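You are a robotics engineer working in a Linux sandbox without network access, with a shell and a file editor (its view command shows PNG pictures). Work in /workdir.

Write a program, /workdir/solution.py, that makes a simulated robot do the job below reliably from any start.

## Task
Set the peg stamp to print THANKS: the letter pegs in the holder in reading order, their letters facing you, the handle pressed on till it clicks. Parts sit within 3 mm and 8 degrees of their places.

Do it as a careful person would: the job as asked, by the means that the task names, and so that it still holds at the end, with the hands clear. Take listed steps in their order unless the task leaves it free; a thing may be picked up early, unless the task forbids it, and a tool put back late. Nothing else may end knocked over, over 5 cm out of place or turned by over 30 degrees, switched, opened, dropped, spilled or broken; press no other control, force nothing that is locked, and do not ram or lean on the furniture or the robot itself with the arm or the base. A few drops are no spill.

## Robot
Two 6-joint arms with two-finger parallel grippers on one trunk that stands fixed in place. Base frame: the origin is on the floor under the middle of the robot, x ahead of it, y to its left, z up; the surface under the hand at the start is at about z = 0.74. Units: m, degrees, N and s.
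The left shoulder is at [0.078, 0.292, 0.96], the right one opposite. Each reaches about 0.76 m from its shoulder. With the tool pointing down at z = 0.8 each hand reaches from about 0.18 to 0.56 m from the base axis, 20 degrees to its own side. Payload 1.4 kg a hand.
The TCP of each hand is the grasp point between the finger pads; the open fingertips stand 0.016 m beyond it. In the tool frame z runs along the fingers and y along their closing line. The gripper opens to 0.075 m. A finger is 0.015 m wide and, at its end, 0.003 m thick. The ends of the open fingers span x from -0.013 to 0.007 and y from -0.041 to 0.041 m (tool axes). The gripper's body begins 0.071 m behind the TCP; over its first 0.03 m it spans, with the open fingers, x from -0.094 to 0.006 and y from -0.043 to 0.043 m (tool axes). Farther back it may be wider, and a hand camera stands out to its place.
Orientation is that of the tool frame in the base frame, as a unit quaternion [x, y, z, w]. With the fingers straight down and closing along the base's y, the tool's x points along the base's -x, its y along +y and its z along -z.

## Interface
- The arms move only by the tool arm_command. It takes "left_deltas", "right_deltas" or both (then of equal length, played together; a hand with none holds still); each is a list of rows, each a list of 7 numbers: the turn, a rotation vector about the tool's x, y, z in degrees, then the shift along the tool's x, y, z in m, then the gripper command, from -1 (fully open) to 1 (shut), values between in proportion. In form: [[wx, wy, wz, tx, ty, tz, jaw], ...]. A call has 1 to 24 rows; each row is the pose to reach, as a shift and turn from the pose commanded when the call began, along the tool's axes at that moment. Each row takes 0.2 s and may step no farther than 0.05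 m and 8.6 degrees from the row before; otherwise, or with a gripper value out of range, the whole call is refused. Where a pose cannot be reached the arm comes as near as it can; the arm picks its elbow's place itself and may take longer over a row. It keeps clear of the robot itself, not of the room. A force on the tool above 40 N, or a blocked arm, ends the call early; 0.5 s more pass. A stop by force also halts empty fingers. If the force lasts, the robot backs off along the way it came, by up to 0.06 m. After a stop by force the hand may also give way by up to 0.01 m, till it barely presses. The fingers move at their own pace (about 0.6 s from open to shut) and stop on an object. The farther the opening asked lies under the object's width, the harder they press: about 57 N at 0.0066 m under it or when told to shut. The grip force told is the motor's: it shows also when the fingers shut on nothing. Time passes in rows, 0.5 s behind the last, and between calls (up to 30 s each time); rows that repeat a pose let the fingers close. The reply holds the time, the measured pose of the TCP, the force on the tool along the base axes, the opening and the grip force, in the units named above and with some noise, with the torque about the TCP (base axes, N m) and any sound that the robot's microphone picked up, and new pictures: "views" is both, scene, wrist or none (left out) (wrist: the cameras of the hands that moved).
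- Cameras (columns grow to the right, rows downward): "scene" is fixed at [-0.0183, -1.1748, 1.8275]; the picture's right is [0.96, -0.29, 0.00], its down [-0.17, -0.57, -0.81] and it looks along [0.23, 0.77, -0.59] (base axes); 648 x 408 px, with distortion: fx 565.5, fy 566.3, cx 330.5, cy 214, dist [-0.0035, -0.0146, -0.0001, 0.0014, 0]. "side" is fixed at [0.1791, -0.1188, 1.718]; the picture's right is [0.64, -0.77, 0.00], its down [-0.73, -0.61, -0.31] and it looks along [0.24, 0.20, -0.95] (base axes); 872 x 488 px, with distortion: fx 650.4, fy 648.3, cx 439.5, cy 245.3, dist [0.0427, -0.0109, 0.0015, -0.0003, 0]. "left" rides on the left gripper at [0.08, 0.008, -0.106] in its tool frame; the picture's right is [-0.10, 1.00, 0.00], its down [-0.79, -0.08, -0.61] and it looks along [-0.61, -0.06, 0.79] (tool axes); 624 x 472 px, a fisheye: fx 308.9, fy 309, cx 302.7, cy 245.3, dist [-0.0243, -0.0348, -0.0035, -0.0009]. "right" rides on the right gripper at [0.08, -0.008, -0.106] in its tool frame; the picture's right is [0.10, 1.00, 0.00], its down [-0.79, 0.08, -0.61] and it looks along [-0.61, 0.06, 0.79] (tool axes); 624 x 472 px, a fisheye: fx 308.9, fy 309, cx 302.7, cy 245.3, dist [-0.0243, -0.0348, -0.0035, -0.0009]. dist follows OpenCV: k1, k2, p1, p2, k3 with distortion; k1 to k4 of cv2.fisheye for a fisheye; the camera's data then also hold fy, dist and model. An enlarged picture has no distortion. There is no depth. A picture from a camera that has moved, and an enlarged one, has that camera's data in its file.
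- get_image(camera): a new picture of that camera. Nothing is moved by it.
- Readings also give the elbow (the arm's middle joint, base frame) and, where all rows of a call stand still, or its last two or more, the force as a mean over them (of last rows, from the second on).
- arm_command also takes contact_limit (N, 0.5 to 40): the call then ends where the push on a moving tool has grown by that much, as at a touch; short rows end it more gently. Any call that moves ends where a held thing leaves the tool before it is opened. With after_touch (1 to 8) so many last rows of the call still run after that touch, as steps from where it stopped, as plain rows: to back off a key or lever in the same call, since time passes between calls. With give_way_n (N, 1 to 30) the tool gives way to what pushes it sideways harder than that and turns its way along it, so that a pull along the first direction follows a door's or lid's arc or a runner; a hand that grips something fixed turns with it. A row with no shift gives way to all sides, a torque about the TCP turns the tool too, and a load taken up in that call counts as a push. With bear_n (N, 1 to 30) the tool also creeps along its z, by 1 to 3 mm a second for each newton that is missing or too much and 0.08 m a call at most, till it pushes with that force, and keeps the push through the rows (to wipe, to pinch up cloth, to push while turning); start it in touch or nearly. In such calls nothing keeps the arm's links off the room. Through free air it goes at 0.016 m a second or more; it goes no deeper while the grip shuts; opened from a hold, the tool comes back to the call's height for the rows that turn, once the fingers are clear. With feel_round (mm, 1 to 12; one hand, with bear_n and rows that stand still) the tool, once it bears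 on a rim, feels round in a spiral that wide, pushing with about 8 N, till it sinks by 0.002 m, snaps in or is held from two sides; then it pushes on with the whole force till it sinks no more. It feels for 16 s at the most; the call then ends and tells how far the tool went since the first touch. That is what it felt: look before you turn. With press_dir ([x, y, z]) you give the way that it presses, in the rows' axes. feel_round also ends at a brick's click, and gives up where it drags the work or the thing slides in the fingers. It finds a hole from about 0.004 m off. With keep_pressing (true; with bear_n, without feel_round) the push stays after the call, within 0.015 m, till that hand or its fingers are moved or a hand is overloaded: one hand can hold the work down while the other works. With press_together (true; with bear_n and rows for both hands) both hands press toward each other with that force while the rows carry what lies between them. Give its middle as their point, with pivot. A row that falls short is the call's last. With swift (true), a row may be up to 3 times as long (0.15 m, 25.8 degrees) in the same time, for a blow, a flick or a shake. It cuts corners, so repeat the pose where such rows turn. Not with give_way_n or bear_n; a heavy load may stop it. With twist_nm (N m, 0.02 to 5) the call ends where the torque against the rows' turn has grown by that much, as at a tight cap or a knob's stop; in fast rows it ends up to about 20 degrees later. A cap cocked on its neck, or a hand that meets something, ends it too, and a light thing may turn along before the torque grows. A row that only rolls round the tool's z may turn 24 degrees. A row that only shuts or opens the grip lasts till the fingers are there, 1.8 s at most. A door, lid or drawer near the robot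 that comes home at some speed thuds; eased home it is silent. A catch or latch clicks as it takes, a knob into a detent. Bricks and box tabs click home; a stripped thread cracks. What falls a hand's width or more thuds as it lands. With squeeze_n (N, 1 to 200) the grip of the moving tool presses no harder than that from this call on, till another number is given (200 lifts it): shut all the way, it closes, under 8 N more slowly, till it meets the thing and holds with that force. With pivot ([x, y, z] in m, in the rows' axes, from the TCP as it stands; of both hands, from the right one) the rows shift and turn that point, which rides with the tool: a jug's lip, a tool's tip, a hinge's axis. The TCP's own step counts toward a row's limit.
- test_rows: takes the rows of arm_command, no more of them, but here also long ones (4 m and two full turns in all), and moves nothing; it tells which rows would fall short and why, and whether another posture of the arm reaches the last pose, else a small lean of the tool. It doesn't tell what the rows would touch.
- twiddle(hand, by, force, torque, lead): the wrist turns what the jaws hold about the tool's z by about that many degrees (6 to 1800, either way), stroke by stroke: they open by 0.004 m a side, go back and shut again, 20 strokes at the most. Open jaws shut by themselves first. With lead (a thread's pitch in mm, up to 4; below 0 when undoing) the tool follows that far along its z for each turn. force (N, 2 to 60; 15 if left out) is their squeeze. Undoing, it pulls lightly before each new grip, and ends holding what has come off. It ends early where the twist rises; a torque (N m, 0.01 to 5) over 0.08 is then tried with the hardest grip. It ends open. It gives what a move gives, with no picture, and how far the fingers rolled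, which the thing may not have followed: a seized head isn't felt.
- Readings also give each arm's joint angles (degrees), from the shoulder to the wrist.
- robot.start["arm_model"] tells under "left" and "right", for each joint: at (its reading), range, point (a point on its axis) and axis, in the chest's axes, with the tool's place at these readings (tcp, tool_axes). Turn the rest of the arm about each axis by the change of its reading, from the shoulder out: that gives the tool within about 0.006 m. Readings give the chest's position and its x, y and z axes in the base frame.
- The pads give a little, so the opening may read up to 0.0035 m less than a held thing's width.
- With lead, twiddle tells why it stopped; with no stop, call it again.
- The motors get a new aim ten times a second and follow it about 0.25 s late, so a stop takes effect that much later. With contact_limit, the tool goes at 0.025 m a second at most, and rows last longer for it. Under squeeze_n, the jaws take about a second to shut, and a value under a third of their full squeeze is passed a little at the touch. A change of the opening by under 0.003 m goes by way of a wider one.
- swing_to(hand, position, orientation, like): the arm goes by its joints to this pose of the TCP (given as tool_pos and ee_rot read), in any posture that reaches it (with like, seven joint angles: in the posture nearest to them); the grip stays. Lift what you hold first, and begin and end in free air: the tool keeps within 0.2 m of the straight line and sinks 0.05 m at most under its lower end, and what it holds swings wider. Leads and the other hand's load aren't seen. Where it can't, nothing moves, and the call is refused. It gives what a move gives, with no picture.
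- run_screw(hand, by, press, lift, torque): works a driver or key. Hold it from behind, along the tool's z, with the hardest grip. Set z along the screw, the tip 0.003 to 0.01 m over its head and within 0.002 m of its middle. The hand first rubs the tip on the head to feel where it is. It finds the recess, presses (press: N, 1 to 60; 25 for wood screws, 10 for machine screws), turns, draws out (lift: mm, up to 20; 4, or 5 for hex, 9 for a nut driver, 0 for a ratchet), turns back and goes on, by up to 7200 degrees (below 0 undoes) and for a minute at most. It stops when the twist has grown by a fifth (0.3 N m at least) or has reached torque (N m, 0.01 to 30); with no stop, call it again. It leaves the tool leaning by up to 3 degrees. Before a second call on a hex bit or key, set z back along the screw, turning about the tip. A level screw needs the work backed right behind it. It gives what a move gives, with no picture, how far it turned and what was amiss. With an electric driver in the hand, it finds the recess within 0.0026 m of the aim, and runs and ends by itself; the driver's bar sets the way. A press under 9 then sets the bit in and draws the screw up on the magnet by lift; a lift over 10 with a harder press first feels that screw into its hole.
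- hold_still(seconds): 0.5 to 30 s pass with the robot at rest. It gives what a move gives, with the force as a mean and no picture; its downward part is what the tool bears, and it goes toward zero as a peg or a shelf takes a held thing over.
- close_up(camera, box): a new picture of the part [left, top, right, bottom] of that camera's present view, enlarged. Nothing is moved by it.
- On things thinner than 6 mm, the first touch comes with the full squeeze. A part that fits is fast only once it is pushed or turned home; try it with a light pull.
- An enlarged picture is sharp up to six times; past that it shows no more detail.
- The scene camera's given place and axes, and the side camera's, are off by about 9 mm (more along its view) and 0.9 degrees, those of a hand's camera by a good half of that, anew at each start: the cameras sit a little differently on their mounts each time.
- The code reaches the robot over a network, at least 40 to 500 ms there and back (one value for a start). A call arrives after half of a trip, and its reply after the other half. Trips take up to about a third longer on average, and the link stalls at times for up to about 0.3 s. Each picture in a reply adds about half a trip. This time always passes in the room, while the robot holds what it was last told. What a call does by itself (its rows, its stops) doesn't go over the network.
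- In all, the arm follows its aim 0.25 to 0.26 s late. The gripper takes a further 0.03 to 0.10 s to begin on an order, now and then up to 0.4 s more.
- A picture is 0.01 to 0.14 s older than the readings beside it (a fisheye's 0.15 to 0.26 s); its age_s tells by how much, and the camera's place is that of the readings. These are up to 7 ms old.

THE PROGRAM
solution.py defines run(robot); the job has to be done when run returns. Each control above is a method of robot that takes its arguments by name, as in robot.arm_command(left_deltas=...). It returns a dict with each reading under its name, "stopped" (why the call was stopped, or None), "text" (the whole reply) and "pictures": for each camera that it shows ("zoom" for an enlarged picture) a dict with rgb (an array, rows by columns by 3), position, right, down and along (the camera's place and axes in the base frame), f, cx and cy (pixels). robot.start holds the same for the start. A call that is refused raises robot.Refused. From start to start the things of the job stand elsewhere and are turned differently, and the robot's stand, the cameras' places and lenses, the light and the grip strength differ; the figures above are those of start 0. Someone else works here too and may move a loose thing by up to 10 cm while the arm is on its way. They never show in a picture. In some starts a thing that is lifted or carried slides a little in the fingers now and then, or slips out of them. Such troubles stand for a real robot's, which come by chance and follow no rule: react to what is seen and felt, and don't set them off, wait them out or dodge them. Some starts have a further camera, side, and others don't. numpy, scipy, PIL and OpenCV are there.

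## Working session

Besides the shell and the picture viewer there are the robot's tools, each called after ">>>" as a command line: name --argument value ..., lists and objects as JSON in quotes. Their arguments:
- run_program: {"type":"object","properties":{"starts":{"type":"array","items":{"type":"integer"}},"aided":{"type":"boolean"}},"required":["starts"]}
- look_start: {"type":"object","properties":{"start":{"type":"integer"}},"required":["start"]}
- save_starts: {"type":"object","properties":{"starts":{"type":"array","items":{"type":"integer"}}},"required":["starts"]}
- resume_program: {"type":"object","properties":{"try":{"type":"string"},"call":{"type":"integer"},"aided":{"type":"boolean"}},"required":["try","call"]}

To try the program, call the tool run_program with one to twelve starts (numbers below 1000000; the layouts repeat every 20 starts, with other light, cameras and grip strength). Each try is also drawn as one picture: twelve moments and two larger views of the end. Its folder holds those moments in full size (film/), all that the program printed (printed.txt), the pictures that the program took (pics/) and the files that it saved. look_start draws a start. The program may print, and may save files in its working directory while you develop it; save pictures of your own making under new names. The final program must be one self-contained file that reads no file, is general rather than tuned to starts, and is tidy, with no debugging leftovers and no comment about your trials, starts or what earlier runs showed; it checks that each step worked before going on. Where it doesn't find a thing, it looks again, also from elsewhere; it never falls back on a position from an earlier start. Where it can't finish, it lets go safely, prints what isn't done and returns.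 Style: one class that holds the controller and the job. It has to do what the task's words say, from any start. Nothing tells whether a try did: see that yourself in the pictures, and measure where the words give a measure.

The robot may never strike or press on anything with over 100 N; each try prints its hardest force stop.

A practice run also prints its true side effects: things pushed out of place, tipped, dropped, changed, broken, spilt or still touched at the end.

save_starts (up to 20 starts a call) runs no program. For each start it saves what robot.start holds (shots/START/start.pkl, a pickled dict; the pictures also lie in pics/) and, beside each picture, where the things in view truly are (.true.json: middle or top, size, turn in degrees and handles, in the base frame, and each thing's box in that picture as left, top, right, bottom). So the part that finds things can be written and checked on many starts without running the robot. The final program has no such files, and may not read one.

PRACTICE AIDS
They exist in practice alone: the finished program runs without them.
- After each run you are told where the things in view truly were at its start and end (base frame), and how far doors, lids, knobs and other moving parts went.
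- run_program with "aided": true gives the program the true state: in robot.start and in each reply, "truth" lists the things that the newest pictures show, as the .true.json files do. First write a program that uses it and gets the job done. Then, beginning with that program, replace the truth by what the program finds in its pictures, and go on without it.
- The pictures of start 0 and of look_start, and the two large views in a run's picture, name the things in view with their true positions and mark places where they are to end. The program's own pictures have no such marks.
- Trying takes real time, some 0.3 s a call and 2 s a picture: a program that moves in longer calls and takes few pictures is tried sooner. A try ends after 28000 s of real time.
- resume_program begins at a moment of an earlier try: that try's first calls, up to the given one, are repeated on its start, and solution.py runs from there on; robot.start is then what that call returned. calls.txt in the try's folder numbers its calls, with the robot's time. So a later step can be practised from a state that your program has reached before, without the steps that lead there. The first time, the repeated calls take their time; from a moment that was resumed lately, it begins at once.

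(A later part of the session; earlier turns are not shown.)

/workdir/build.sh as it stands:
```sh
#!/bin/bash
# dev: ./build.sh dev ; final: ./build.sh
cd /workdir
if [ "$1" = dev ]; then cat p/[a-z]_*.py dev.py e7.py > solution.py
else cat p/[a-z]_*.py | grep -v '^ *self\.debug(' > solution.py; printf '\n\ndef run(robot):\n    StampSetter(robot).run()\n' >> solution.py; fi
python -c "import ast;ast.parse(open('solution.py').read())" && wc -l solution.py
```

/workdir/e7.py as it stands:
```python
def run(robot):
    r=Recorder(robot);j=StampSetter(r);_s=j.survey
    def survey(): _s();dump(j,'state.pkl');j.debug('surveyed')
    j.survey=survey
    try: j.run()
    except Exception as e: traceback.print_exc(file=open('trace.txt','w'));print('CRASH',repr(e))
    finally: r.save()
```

```bash
cd /workdir && cat p/e_find.py p/f_plan.py p/h_job.py
```

```text
    # ------------------------------------------------------------ finding things

    def find_poster(self, views):
        """Finds the leaflet as the plane on which its print looks alike from everywhere."""
        sheet = grid([0], np.arange(-0.19, 0.19, 0.012), np.arange(0.015, 0.15, 0.012))
        views = best_views(views, place(self.poster.pose, sheet), 8)
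        best = np.array([0.19, 0, 30 * DEG])
        for span, counts in (([0.08, 9 * DEG, 7 * DEG], (21, 9, 4)), ([0.008, 2 * DEG, 4 * DEG], (7, 5, 7))):
            tried = best + grid(*[np.linspace(-s, s, count) for s, count in zip(span, counts)])
            feet = self.holder.pose @ shift(tried[:, 0], 0, 0) @ turn(2, tried[:, 1])
            alike = agreement(views, place(feet @ turn(1, tried[:, 2]), sheet))
            best, foot = tried[alike.argmax()], feet[alike.argmax()]
        if alike.max() > 0.3:
            self.poster = self.poster_at(foot @ shift(-3 * MM, 0, 0), best[2])

    def find_boards(self, views):
        """Finds the racks and the handle's rest; those that the views do not show stay where they were."""
        self.boards = [board for board in self.boards if presence(views, board.shape, board.pose, 1) > 0.4]
        for pose in patches(views, "brown", 19 * MM, 50 * MM, 168 * MM, np.arange(0, 180, 6) * DEG, 4):
            if all(norm(board.pose[:2, 3] - pose[:2, 3]) > 35 * MM for board in self.boards):
                pose = shift(0, 0, -19 * MM) @ pose
                near = best_views(views, place(pose, BOARDS[0].corners), 5)
                doubt = spread([0.5, 0.5, 5], [6, 10, 1.5])
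                fits = [self.pin_down(shape, pose, near, self.things(), doubt, 0.6, reaches=(10, 6, 3, 2, 2))
                        for shape in BOARDS]
                k = int(fits[1].score > fits[0].score)
                if fits[k].score > 0.4 and self.before_poster(pose):
                    self.boards.append(SimpleNamespace(shape=BOARDS[k], pose=fits[k].pose))

    def before_poster(self, pose):
        return (inverse(self.poster.pose) @ pose)[..., 0, 3] < 10 * MM

    def gather(self, shape, spot, views):
        """The pose near a spot that best puts the shape's spots on their colours and its halo beside them."""
        turns = screw(np.c_[Rotation.random(1200, self.random).as_rotvec(), np.zeros((1200, 3))])
        poses = spot @ turns @ shift(-shape.sign.at)
        for scale in (1, 1, 0.7, 0.45, 0.3, 0):
            sunk = np.maximum(TABLE - 3 * MM - place(poses, shape.skin)[..., 2].min(-1), 0)
            beside = vote(views, shape.sign.colour, place(poses, shape.sign.halo)).mean(-1)
            merit = presence(views, shape, poses) - 0.8 * beside - sunk / 0.04
            best = poses[np.argsort(-merit)[:20]]
            steps = self.random.multivariate_normal(np.zeros(6), spread(10, 4), (15, 20))
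            poses = (best @ shift(shape.sign.at) @ screw(scale * steps) @ shift(-shape.sign.at)).reshape(-1, 4, 4)
            poses[:20] = best
        return merit.max(), best[0], views

    def find_part(self, part, views):
        """The pose of a peg or the handle by these fisheye views, or None."""
        shape, sign, things = part.shape, part.shape.sign, self.things(but=part)
        spots = [spot for height in sign.heights
                 for spot in patches(views, sign.colour, height, sign.size, sign.size, [0], 3)]
        spots = [spot for spot in spots if self.before_poster(spot) and vote(views, sign.colour, spot[:3, 3]) > 0.25]
        fits = []
        for enough in (1, 0.72, 0.65):
            if all(found.score < enough for found in fits):
                guesses = [self.gather(shape, spot, best_views(views, spot[None, :3, 3], 6)) for spot in spots]
                for merit, pose, near in sorted(guesses, key=lambda guess: -guess[0])[:3]:
                    for start in self.variants(part, pose):
                        if merit > 0.12 and all(found.score < 0.82 for found in fits):
                            fits.append(fit(shape, start, near[:5], things, spread(12, 5), reaches=(5, 3, 2, 2, 1.5)))
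        best = max(fits, key=lambda found: found.score + 0.5 * found.coloured, default=None)
        if best is None or best.score < 0.5 or best.coloured < 0.25:
            return None
        flat = resting(shape, best.pose)
        return best.pose if flat is None else flat

    @staticmethod
    def variants(part, pose):
        """Poses from which to fit a part whose rough pose is known: a peg also stood up, and spun."""
        if part.name == "handle":
            return [pose]
        standing = shift(*pose[:2, 3], TABLE + 24 * MM)
        return [start @ turn(2, spin * DEG) for start in (pose, standing) for spin in (0, 30, 60)]

    def take_stock(self, views):
        """Finds the lost parts, and the boards, in these fisheye views."""
        for part in reversed(self.parts.values()):
            pose = self.find_part(part, views) if part.lost else None
            if pose is not None:
                part.pose, part.lost, part.seated = pose, False, False
                self.debug("found", part.name, pose[:3, 3], pose[2, 2])
        self.find_boards(views)

    def search(self):
        """Looks for the lost parts from several sides: where they last were, then all over the table."""
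        places = [part.pose[:2, 3] for part in self.parts.values() if part.lost and part.pose is not None]
        places += list(place(self.holder.pose, grid([0.1, -0.1], [0.22, 0, -0.22], [0]))[:, :2])
        views = []
        for x, y in places:
            points, eyes = np.array([[x, y, TABLE]]) + grid([-0.03, 0.03], [-0.03, 0.03], [0]), []
            for _ in range(3):
                arm = self.face(points, [0.26, 0.32, 0.38], eyes)
                if arm:
                    views.append(self.look(arm))
                    eyes.append(views[-1].pose[:3, 3])
            if views:
                self.take_stock(views)
            if not self.anything_lost():
                return
        for part in self.parts.values():
            if part.lost:
                part.pose, part.lost, part.seated = None, False, False

    # ------------------------------------------------------------ planning

    def map_table(self, views):
        """Marks, every centimetre, where the table around the holder is plain and well within its edges."""
        points = place(self.holder.pose, grid(np.arange(-30, 31), np.arange(-30, 31), [0]) * 0.01)
        plain = (vote(views, "table", points) > 0.4).reshape(61, 61)
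        self.plain = ndimage.binary_erosion(ndimage.binary_closing(plain, iterations=3), iterations=2)

    def stops(self, part, count, ups):
        """Poses in which a part can be put down in front of the holder, with one of these of its directions up."""
        shape, draws = part.shape, 20 * count
        ups = self.random.choice(ups, draws)
        tips = unit(np.cross(ups + [1e-6, 0, 0], UP)) * np.arccos(np.clip(ups[:, 2:], -1, 1))
        x, y, yaw = self.random.uniform([-0.19, -0.24, -np.pi], [0, 0.24, np.pi], (draws, 3)).T
        poses = shift(x, y, 0) @ turn(2, yaw) @ screw(np.c_[tips, 0 * tips])
        skin = place(poses, shape.skin)
        cells = np.clip(np.round(skin[..., :2] / 0.01).astype(int) + 30, 0, 60)
        keep = self.plain[cells[..., 0], cells[..., 1]].all(1) & (skin[..., 0].min(1) > -0.195)
        poses = self.holder.pose @ shift(0, 0, -skin[keep, :, 2].min(1)) @ poses[keep]
        return poses[clearance(place(poses, shape.skin), 0, self.things(but=part)) > 18 * MM][:count]

    @staticmethod
    def backed_off(tools, straight, way=45 * MM):
        """Poses of the tool drawn straight back, or else upwards at a right angle to its closing line."""
        closing = tools[..., :3, 1]
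        ways = np.where(np.array(straight)[..., None], -tools[..., :3, 2], unit(UP - closing * closing[..., 2:]))
        return shift(way * ways) @ tools

    def costs(self, arm, part, poses, grasps):
        """How awkward it is to hold the part at each pose by each grasp; infinite where that cannot be done.

        A pose of the tool that has failed before counts as more awkward; after failures, less room will do.
        """
        tools = poses[:, None] @ np.array([grasp.pose for grasp in grasps])
        spare = [grasp.spare for grasp in grasps]
        q, margin = self.joints_for(arm, np.array([tools, self.backed_off(tools, spare)]))
        margin, gap, obstacles = margin.min(0), np.full(tools.shape[:2], -1.0), self.obstacles(but=part)
        level = np.abs(tools[..., 2, 1]) < np.where(spare, 0.75, 0.45)
        possible = (margin > 2 * DEG) & (tools[..., 2, 2] < -0.2) & level
        cost = 2 * np.maximum(1 - margin / (14 * DEG), 0) ** 2 + 1 + tools[..., 2, 2]
        for opening in {grasp.opening for grasp in grasps}:
            some = possible & [grasp.opening == opening for grasp in grasps]
            gap[some] = self.leeway(arm, q[:, some], opening, obstacles, 10 * MM).min(0)
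            berth = clearance(*self.balls(arm, q[0, some], opening), self.loose(but=part), 20 * MM)
            sight = np.linspace(arm.mount[:3, 3], [0, 0, 0], 9)[1:-1]
            blind = clearance(place(tools[some], sight), 4 * MM, obstacles, MM) < 0
            cost[some] += 3 * (1 - gap[some] / (10 * MM)) ** 3 + 2 * (1 - berth / (20 * MM)) ** 2 + 5 * blind
        for tool in self.tried:
            cost += 2 * (norm(tools[..., :3, 3] - tool[:3, 3]) < 15 * MM) * (tools[..., :3, 0] @ tool[:3, 0] > 0.93)
        return np.where(gap > max(1 - part.failures, -3) * MM, cost + [grasp.cost for grasp in grasps], np.inf)

    def arrivals(self, arm, part, stops, grasps):
        """The costs of the grasps at a part's stops, of which the first are its seats."""
        costs = self.costs(arm, part, stops, grasps)
        costs[:len(part.shape.seats), [grasp.spare for grasp in grasps]] = np.inf
        return costs

    def seats(self, part, rise):
        """The part's poses in its place, raised by that much."""
        return self.holder.pose @ shift(0, 0, rise) @ part.shape.seats

    def plan(self, part, aside=False):
        """The arm and grasp with which the easiest chain of moves to the part's place begins.

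        The part keeps the poses at which that move may end, each with the cost of the rest of the chain.
        With aside, the part is first put down somewhere else.
        """
        shape, seats = part.shape, self.seats(part, part.shape.release)
        ease = np.minimum(*[self.costs(arm, part, part.pose[None], shape.spares)[0] for arm in self.arms])
        grasps = shape.grasps + [shape.spares[k] for k in np.argsort(ease)[:60] if ease[k] < np.inf]
        first = np.concatenate([self.costs(arm, part, part.pose[None], grasps)[0] for arm in self.arms])
        for count, enough in ((12, 5), (150, 16), (400, 99)):
            stops = np.r_[seats, self.stops(part, count, shape.rests)]
            costs = np.concatenate([self.arrivals(arm, part, stops, grasps) for arm in self.arms], 1)
            values = np.where(np.arange(len(stops)) < len(seats), 0, np.inf)
            for _ in range(3):
                onward = (costs + values[:, None]).min(0)
                values = np.minimum(values, (costs + onward).min(1) + 4)
            values[:len(seats)] += 999 * aside
            totals = first + (costs + values[:, None]).min(0)
            if totals.min() < enough:
                part.stops, part.values = stops, np.minimum(values, 500)
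                best = int(totals.argmin())
                return self.arms[best // len(grasps)], grasps[best % len(grasps)]
        return None, None

    # ------------------------------------------------------------ the job

    def in_the_way(self, part):
        """The loose part, if any, that lies over this one's place."""
        way = np.concatenate([place(self.seats(part, rise)[0], part.shape.skin) for rise in (0, 20 * MM, 40 * MM)])
        return next((other for other in self.loose(but=part) if clearance(way, 0, [other]) < 8 * MM), None)

    def loose(self, but):
        return [part for part in self.parts.values() if part is not but and part.pose is not None and not part.seated]

    def fetch(self, part):
        """Picks up the part, or first a loose one that keeps it from its place."""
        other = self.in_the_way(part)
        if other is None:
            self.inspect(part)
            part.seated = self.home(part)
            if part.seated:
                return
            arm, grasp = self.plan(part)
            if arm:
                self.debug("plan", part.name, arm.name, unscrew(grasp.pose))
                return self.pick(arm, part, grasp)
            ends = np.r_[part.pose[None, :3, 3], self.seats(part, 0)[:, :3, 3]]
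            other = min(self.loose(but=part), key=lambda other: clearance(ends, 0, [other], 1.0), default=None)
        if other:
            self.inspect(other)
            arm, grasp = self.plan(other, aside=True)
            if arm:
                return self.pick(arm, other, grasp)
        raise RuntimeError(f"there is no way to move {part.name}")

    def step(self, part):
        """Does what comes next for the part that is due."""
        holding = [arm for arm in self.arms if arm.held]
        part.lost |= part.pose is None
        if holding:
            self.deliver(holding[0])
        elif self.anything_lost():
            self.search()
            if part.pose is None:
                raise RuntimeError(f"{part.name} is nowhere to be seen")
        elif part.name == "handle" and not self.proofread:
            self.read_word()
        else:
            self.fetch(part)

    def back_off(self):
        """Raises any hand that is down among the things."""
        for arm in self.arms:
            if self.gap(arm, arm.q, self.obstacles()) < 10 * MM and self.tool(arm)[2, 3] < TABLE + 0.13:
                self.glide(arm, self.backed_off(self.tool(arm), False))

    def attempt(self, action, *arguments):
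        """Tells whether an action worked; if it did not, says why and draws the hands back."""
        try:
            action(*arguments)
        except self.troubles as trouble:
            print(f"Setback: {trouble}.")
            self.debug(f"TROUBLE {trouble!r}")
            with contextlib.suppress(*self.troubles):
                self.back_off()
            return False
        return True

    def lower(self, arm):
        """Lowers the held part onto whatever is under it, and lets go."""
        drops = np.arange(0, 0.4, 2 * MM)
        way = place(shift(0, 0, -drops) @ self.load_pose(arm), arm.held.shape.skin)
        gaps = clearance(way, 0, [*self.things(), TRUNK, TABLETOP])
        self.glide(arm, shift(0, 0, -drops[np.argmax(gaps < MM)]) @ self.tool(arm), 4 * MM, touch=True)
        self.let_go(arm)

    def finish(self):
        """Frees the hands, takes them away from the work, and tells what is not done."""
        for arm in self.arms:
            for action in (self.set_aside, self.set_aside, self.lower):
                if arm.held:
                    self.attempt(action, arm)
        for arm in self.arms * 2:
            self.attempt(self.park, arm)
        missing = [part.name for part in self.parts.values() if not part.seated]
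        print("Not done: " + ", ".join(missing) + " not in place." if missing else "The stamp is set to THANKS.")

    def run(self):
        """Surveys the table, then works on the first part that is not yet home, until all are."""
        if self.attempt(self.survey):
            for _ in range(90):
                part = next((part for part in self.parts.values() if not part.seated), None)
                if part is None or part.failures > 9:
                    break
                part.failures += not self.attempt(self.step, part)
        self.finish()
```

```bash
cd /workdir && cat p/g_handle.py; cat dev.py
```

```text
    # ------------------------------------------------------------ measuring a part

    def face(self, points, distances, earlier, part=None, side=np.zeros(3)):
        """Brings a camera obliquely before these points, away from earlier places, and gives the arm that went.

        It prefers a corner of the part and the side that are given.
        """
        middle, choices = points.mean(0), []
        for arm in self.arms:
            q = self.viewpoints(arm, points, distances, [-0.3, 0, 0.3])
            eyes = self.camera(arm, q)[:, :3, 3]
            sights = unit(eyes - middle)
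            cost = 0.3 * norm(q - arm.q) + 5 * norm(eyes - middle) + 4 * np.abs(sights[:, 2] - 0.76) - 8 * sights @ side
            cost += sum(5 * np.maximum(0.7 - norm(sights - unit(eye - middle)), 0) for eye in earlier)
            if part:
                cost -= 2 * np.abs(sights @ part.pose[:3, :3]).min(1) + 0.5 * (sights @ part.pose[:3, 2] > 0.2)
            for k in np.argsort(cost)[:25]:
                eye = SimpleNamespace(pose=shift(eyes[k]), screens=[])
                covered = hidden(eye, place(part.pose, part.shape.skin), self.things(but=part)).mean() if part else 0
                choices.append((cost[k] + 6 * covered, arm, q[k]))
        for _, arm, q in sorted(choices, key=lambda choice: choice[0])[:12:3]:
            self.set_jaw(arm, WIDEST)
            if self.attempt(self.travel, arm, q):
                return arm
        return None

    def notice_changes(self, view):
        """Marks the loose parts that a fisheye view should show and does not."""
        for part in self.parts.values():
            if part.pose is not None and part is not view.arm.held and not part.seated:
                spots = place(part.pose, np.concatenate([spots for _, spots in part.shape.spots]))
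                shown = colours_at(view, spots)[1] * ~hidden(view, spots, self.things(but=part))
                part.lost |= shown.mean() > 0.85 and presence([view], part.shape, part.pose) < 0.1

    def inspect(self, part):
        """Measures a loose part closely, and reads which way a peg's letters face."""
        shape, things, views = part.shape, self.things(but=part), []
        for _ in range(5):
            arm = self.face(self.around(part, 6 * MM), [0.2, 0.25, 0.31], [view.pose[:3, 3] for view in views], part)
            if arm is None:
                break
            self.notice_changes(self.look(arm))
            if self.anything_lost():
                raise RuntimeError("something is no longer where it was")
            views.append(self.look(arm, self.around(part, 14 * MM)))
            best = None
            for start in self.variants(part, part.pose):
                if best is None or best.score < 0.87:
                    found = self.pin_down(shape, start, views[-2:], things, spread(8, 5), slack=spread(0.4, 1.2))
                    best = found if best is None or found.score > best.score else best
            if best.score < 0.62:
                continue
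            part.pose = best.pose
            if part.name in WORD:
                own = [fit(shape, best.pose, [view], things, spread(2, 2), slack=EXACT).pose for view in views]
                evidence = sum(letter_evidence(part.name, pose, [view], things) for pose, view in zip(own, views))
                part.pose = best.pose @ PEG_TURNS[evidence.argmax()]
                self.debug("letters", part.name, best.score, evidence)
                if np.diff(np.sort(evidence))[-1] < 0.5:
                    continue
            flat = resting(shape, part.pose)
            if flat is not None:
                part.pose = flat
            if flat is not None or len(views) > 1:
                return
        part.lost = True
        raise RuntimeError(f"{part.name} could not be measured")

    def sight_load(self, arm):
        """Measures how the held part sits in the fingers."""
        part, things = arm.held, self.things()
        view = self.look(arm, self.around(part, 10 * MM, self.load_pose(arm)))
        for doubt in (spread(4, 2.5), spread(12, 6), spread(25, 8)):
            found = self.pin_down(part.shape, self.load_pose(arm), [view], things, doubt, 0.8, slack=EXACT)
            self.debug("load", found, unscrew(inverse(self.load_pose(arm)) @ found.pose))
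            if found.score > 0.62:
                part.in_hand = inverse(self.tool(arm)) @ found.pose
                return True
        return False

    def load_pose(self, arm):
        return self.tool(arm) @ arm.held.in_hand

    # ------------------------------------------------------------ picking up and putting down

    def pick(self, arm, part, grasp):
        """Takes the part by this grasp, looking at it again on the way down, and lifts it if it has to travel."""
        def tool_at(way):
            return self.backed_off(part.pose @ grasp.pose, grasp.spare, way)

        self.tried.append(tool_at(0))
        q = self.joints_for(arm, np.array([tool_at(45 * MM), tool_at(0)]))[0]
        room = self.leeway(arm, q, grasp.opening, self.obstacles(but=part), 20 * MM).min()
        opening = grasp.opening + 10 * MM * (room > 11 * MM and not grasp.spare)
        self.set_jaw(arm, opening)
        self.travel(arm, q[0])
        for _ in range(2):
            view = self.look(arm, self.around(part, 8 * MM))
            things = self.things(but=part)
            found = self.pin_down(part.shape, part.pose, [view], things, spread(2.5, 2.5), 0.8, slack=EXACT)
            self.debug("pregrasp", found, unscrew(inverse(part.pose) @ found.pose), room)
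            if found.score < 0.52:
                raise RuntimeError(f"{part.name} is not as it was")
            part.pose = found.pose
            self.settle(arm, tool_at(20 * MM), 1.8 * MM, 4 * MM)
        if not self.glide(arm, tool_at(0), 4 * MM) or apart(self.tool(arm), tool_at(0))[0] > 7 * MM:
            raise RuntimeError(f"the fingers met something on their way to {part.name}")
        self.settle(arm, tool_at(0), 1.5 * MM, 1.5 * MM)
        self.set_jaw(arm, 0)
        self.debug("grip", arm.opening)
        if not -5 * MM < arm.opening - grasp.width < 3 * MM:
            self.set_jaw(arm, opening)
            raise RuntimeError(f"the fingers did not close well on {part.name}")
        arm.held, arm.grasp, part.in_hand = part, grasp, inverse(self.tool(arm)) @ part.pose
        if not self.started(part, part.pose):
            self.loosen(arm)
            self.glide(arm, shift(0, 0, 30 * MM) @ self.tool(arm))
        self.tried.pop()

    def loosen(self, arm):
        """Rights a peg that sticks askew in a socket, lest the holder come up with it."""
        pose = inverse(self.holder.pose) @ self.load_pose(arm)
        x, y, z = place(pose, np.array([[0, 0, -22]]) * MM)[0] / MM
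        if arm.held.name in WORD and abs(x) < 10 and abs(y) < 60 and z < 27:
            uprights = shift(0, (y // 20 * 20 + 10) * MM, (z + 22) * MM) @ PEG_TURNS[:4]
            upright = self.holder.pose @ uprights[apart(uprights, pose)[1].argmin()]
            self.glide(arm, upright @ inverse(arm.held.in_hand), 2 * MM, touch=True)

    def let_go(self, arm):
        """Stops pressing, opens the fingers and draws them clear."""
        self.send(arm, np.array([arm.q] * 2))
        arm.held.pose, arm.held, arm.lead = self.load_pose(arm), None, np.zeros(6)
        self.set_jaw(arm, arm.grasp.opening)
        self.glide(arm, self.backed_off(self.tool(arm), arm.grasp.spare))

    def hold(self, arm):
        """The grasp by which the part is held now."""
        return SimpleNamespace(**{**vars(arm.grasp), "pose": inverse(arm.held.in_hand)})

    def deliver(self, arm):
        """Carries the held part to its place, or to where it can be grasped anew."""
        part = arm.held
        if self.started(part, self.load_pose(arm)):
            return self.push_home(arm)
        self.sight_load(arm)
        costs = self.arrivals(arm, part, part.stops, [self.hold(arm)])[:, 0] + part.values
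        best = int(costs.argmin())
        self.debug("deliver", part.name, best, costs[best], part.stops[best][:3, 3])
        if np.isinf(costs[best]) or best < len(part.shape.seats) and costs[best] > 8:
            return self.set_aside(arm)
        self.tried.append(part.stops[best] @ inverse(part.in_hand))
        if best < len(part.shape.seats):
            self.insert(arm, best)
        else:
            self.put_down(arm, part.stops[best])
        self.tried.pop()

    def set_aside(self, arm):
        """Puts the held part down at a free spot: on one of its faces, or else tilted as it is now."""
        part = arm.held
        for ups in (part.shape.rests, [self.load_pose(arm)[2, :3]]):
            stops = self.stops(part, 300, ups)
            costs = self.costs(arm, part, stops, [self.hold(arm)])[:, 0]
            if np.isfinite(costs).any():
                self.tried.append(stops[costs.argmin()] @ inverse(part.in_hand))
                return self.put_down(arm, stops[costs.argmin()])
        raise RuntimeError(f"there is no place for {part.name}")

    def put_down(self, arm, pose):
        part = arm.held
        self.travel(arm, self.joints_for(arm, shift(0, 0, 25 * MM) @ pose @ inverse(part.in_hand))[0])
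        self.sight_load(arm)
        self.glide(arm, shift(0, 0, 7 * MM) @ pose @ inverse(part.in_hand), 5 * MM)
        self.glide(arm, shift(0, 0, -2 * MM) @ pose @ inverse(part.in_hand), 3 * MM, touch=True)
        self.debug("put down", unscrew(inverse(pose) @ self.load_pose(arm)), arm.force)
        self.let_go(arm)

    # ------------------------------------------------------------ setting the stamp

    def take_bearings(self, arm):
        """Trims the arm's reckoning, for as long as it stays here, so that the holder lies where the camera sees it.

        Tells whether the holder is there.
        """
        view = self.look(arm, self.around(self.holder, 0))
        things = self.things(but=self.holder)
        if arm.held:
            things.append(SimpleNamespace(shape=arm.held.shape, pose=self.load_pose(arm)))
        found = self.pin_down(HOLDER, self.holder.pose, [view], things, spread(1, 2), 0.8, slack=EXACT)
        self.debug("holder", found, unscrew(inverse(self.holder.pose) @ found.pose))
        if found.score > 0.6:
            arm.trim = self.holder.pose @ inverse(found.pose) @ arm.trim
        return found.score > 0.35

    def offset(self, part, pose):
        """The screw from the part's place to this pose."""
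        return min(unscrew(inverse(self.seats(part, 0)) @ pose), key=lambda step: norm(step[:3]))

    def started(self, part, pose):
        """Whether the part at this pose has entered its place, the right way round."""
        step = self.offset(part, pose)
        return norm(step[:3]) < 6 * DEG and norm(step[3:5]) < 4 * MM and step[5] < part.shape.entered

    def insert(self, arm, seat):
        """Steers the held part into its place by sight."""
        part, shape = arm.held, arm.held.shape

        def tool_at(rise):
            return self.seats(part, rise)[seat] @ inverse(part.in_hand)

        self.clicked = False
        self.proofread &= part.name not in WORD
        self.travel(arm, self.joints_for(arm, tool_at(shape.hover))[0])
        if not self.sight_load(arm):
            raise RuntimeError(f"{part.name} cannot be made out in the fingers")
        if not self.take_bearings(arm):
            raise RuntimeError("the holder is not as it was")
        self.settle(arm, tool_at(shape.hover), 2 * MM, 6 * MM)
        for _ in range(2):
            self.glide(arm, tool_at(shape.mouth + 7 * MM), 5 * MM)
            self.settle(arm, tool_at(shape.mouth + 7 * MM), 2 * MM, 4 * MM)
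            self.glide(arm, tool_at(shape.mouth), 2.5 * MM)
            self.sight_load(arm)
            self.take_bearings(arm)
            self.settle(arm, tool_at(shape.mouth), 0.9 * MM, 2.5 * MM)
            if self.work_in(arm, tool_at(shape.release - 4 * MM)):
                return self.push_home(arm)
        self.glide(arm, tool_at(shape.hover), 5 * MM)
        raise RuntimeError(f"{part.name} does not go in")

    def work_in(self, arm, tool):
        """Lowers the held part and, where it catches on an edge, rubs it round in growing circles till it enters."""
        self.glide(arm, tool, 1.5 * MM, touch=True)
        angles = np.linspace(0, 2.5 * np.pi, 16)
        for radius in (2.5 * MM, 4 * MM, 6 * MM):
            self.debug("down", self.offset(arm.held, self.load_pose(arm)), arm.force)
            if self.started(arm.held, self.load_pose(arm)):
                return True
            radii = radius * np.interp(angles, [0, 1, 7, angles[-1]], [0, 1, 1, 0])
            circle = shift(radii * np.cos(angles), radii * np.sin(angles), 0) @ tool
            self.follow(arm, self.joints_for(arm, circle)[0], radius / 2, touch=True)
        self.debug("down", self.offset(arm.held, self.load_pose(arm)), arm.force)
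        return self.started(arm.held, self.load_pose(arm))

    def push_home(self, arm):
        """Lets a peg slide down, or presses the handle till it clicks; then lets go and checks by sight."""
        part = arm.held
        for _ in range(12):
            if part.name in WORD or self.clicked or arm.force[2] > 28:
                break
            tools = shift(0, 0, -np.array([1.5, 3, 4.5, 6, 6]) * MM) @ links(arm.side, arm.aim)[-1]
            if not self.send(arm, solve(arm.side, tools)):
                break
            self.debug("press", self.offset(part, self.load_pose(arm)), arm.force, self.clicked)
        self.let_go(arm)
        self.set_jaw(arm, WIDEST)
        self.take_bearings(arm)
        self.check_seat(part, self.look(arm, self.around(part, 12 * MM)))
        if not part.seated:
            raise RuntimeError(f"{part.name} is not home")

    def home(self, part):
        """Whether the part, as last measured, is all the way down in its place and the right way round."""
        down = self.started(part, part.pose) and self.offset(part, part.pose)[5] < 3.5 * MM
        return down and (part.name in WORD or self.clicked)

    def check_seat(self, part, view):
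        """Notes whether a close view shows the part home, and a peg's letters facing the robot."""
        seat, things = part.pose @ inverse(screw(self.offset(part, part.pose))), self.things(but=part)
        fits = [fit(part.shape, shift(0, 0, rise * MM) @ seat, [view], things, spread(2, [0.8, 0.8, 8]),
                    slack=EXACT, reaches=(3, 2, 1.5, 1, 0.7)) for rise in (0, 4, 8, 13)]
        found = max(fits, key=lambda found: found.score)
        part.pose, legible = found.pose, False
        if part.name in WORD:
            evidence = letter_evidence(part.name, found.pose, [view], things)
            self.debug("   read", evidence)
            part.pose = found.pose @ PEG_TURNS[np.argmax(evidence + 0.4 * np.eye(len(evidence))[0])]
            legible = evidence[0] > 0.9
        part.seated = (found.score > 0.55 or legible) and self.home(part)
        if part.seated:
            part.pose = seat
        self.debug("seat", part.name, part.seated, found, unscrew(inverse(seat) @ found.pose))

    def read_word(self):
        """Checks all pegs once more, from the front; any that looks wrong is then due for a closer look."""
        pegs = [self.parts[letter] for letter in WORD]
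        points = np.concatenate([self.around(peg, 0) for peg in pegs])
        arm = self.face(points, [0.2, 0.25], [], side=-self.holder.pose[:3, 0])
        if arm is None:
            raise RuntimeError("the word cannot be seen from the front")
        self.take_bearings(arm)
        view = self.look(arm, np.concatenate([self.around(peg, 8 * MM) for peg in pegs]))
        for peg in pegs:
            self.check_seat(peg, view)
        self.proofread = True


# ---------------- dev harness
import pickle, time, sys, traceback
np.set_printoptions(precision=2,suppress=True,linewidth=200)
class Recorder:
    def __init__(s,robot):
        s.robot=robot;s.start=robot.start;s.Refused=robot.Refused;s.log=[('start',{},s.strip(robot.start))];s.truth={};s.take(robot.start)
    def take(s,r):
        s.newest=r.get('truth') or getattr(s,'newest',[])
        s.clock=r.get('clock',getattr(s,'clock',0))
    def strip(s,r): return {**r,'pictures':{k:{a:b for a,b in v.items() if a!='rgb'} for k,v in r.get('pictures',{}).items()}}
    def __getattr__(s,n):
        def f(**k):
            r=getattr(s.robot,n)(**k);s.log.append((n,k,s.strip(r)));s.take(r)
            if r.get('stopped') and 'sank' not in r['stopped']: print('STOP',len(s.log)-1,r['stopped'][:110],file=open('debug.txt','a'))
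            return r
        return f
    def save(s): pickle.dump(s.log,open('log.pkl','wb'))
def fmt(a):
    if isinstance(a,SimpleNamespace): return 'score %.2f col %.2f seen %d sd %s'%(a.score,a.coloured,a.seen,fmt(np.sqrt(np.diag(a.doubt))))
    if isinstance(a,np.ndarray) and a.shape==(6,): return '[%.1f %.1f %.1f|%.1f %.1f %.1f]'%tuple(a/([DEG]*3+[MM]*3))
    if isinstance(a,float): return '%.4g'%a
    return str(a)
def debug(self,*a):
    with open('debug.txt','a') as f: print(len(self.robot.log)-1,*map(fmt,a),file=f)
StampSetter.debug=debug
def dump(j,name):
    keep=j.robot;j.robot=None;pickle.dump({k:v for k,v in vars(j).items() if not callable(v) and k!='troubles'},open(name,'wb'));j.robot=keep
```

```bash
cd /workdir && ./build.sh && cp solution.py v/final_b.py && diff v/final_a.py solution.py; grep -n "debug\|open(\|truth\|pickle" solution.py; awk 'length>120' solution.py | wc -l; python -m pyflakes solution.py 2>&1 | head
```

```text
1662 solution.py
376a377,379
> TRUNK = keep_out(np.eye(4), [[-0.3, -0.6, 0.3], [0.168, 0.6, 0.868]])
> TABLETOP = keep_out(shift(0, 0, TABLE), [[0, -1, -0.1], [1.2, 1, 0]])
> ABOVE_TABLE = keep_out(shift(0, 0, TABLE), [[0, -1, 0], [1.2, 1, 0.11]])
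698,700d700
<         self.room = [keep_out(shift(0, 0, TABLE), [[0, -1, -0.1], [1.2, 1, 0]]),
<                      keep_out(np.eye(4), [[-0.3, -0.6, 0.3], [0.168, 0.6, 0.868]])]
<         self.unseen = keep_out(shift(0, 0, TABLE), [[0, -1, 0], [1.2, 1, 0.11]])
784c784
<         return [*self.things(but), *self.room, self.poster] + [self.unseen] * self.anything_lost()
---
>         return [*self.things(but), TRUNK, TABLETOP, self.poster] + [ABOVE_TABLE] * self.anything_lost()
968c968
<         """Joint readings, with room around, at which the camera sees these points from above, clear of the fingers."""
---
>         """Joint readings, with room around, at which the camera sees the points from above, past fingers and trunk."""
982c982,983
<         return q[self.gap(arm, q, self.obstacles()) > 22 * MM]
---
>         lines = np.linspace(self.camera(arm, q)[:, :3, 3], target, 12, axis=1)[:, :9]
>         return q[(self.gap(arm, q, self.obstacles()) > 22 * MM) & (clearance(lines, 0, [TRUNK]) > 10 * MM)]
1634c1635
<         gaps = clearance(way, 0, self.things() + self.room)
---
>         gaps = clearance(way, 0, [*self.things(), TRUNK, TABLETOP])
0
python3.13: No module named pyflakes
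```

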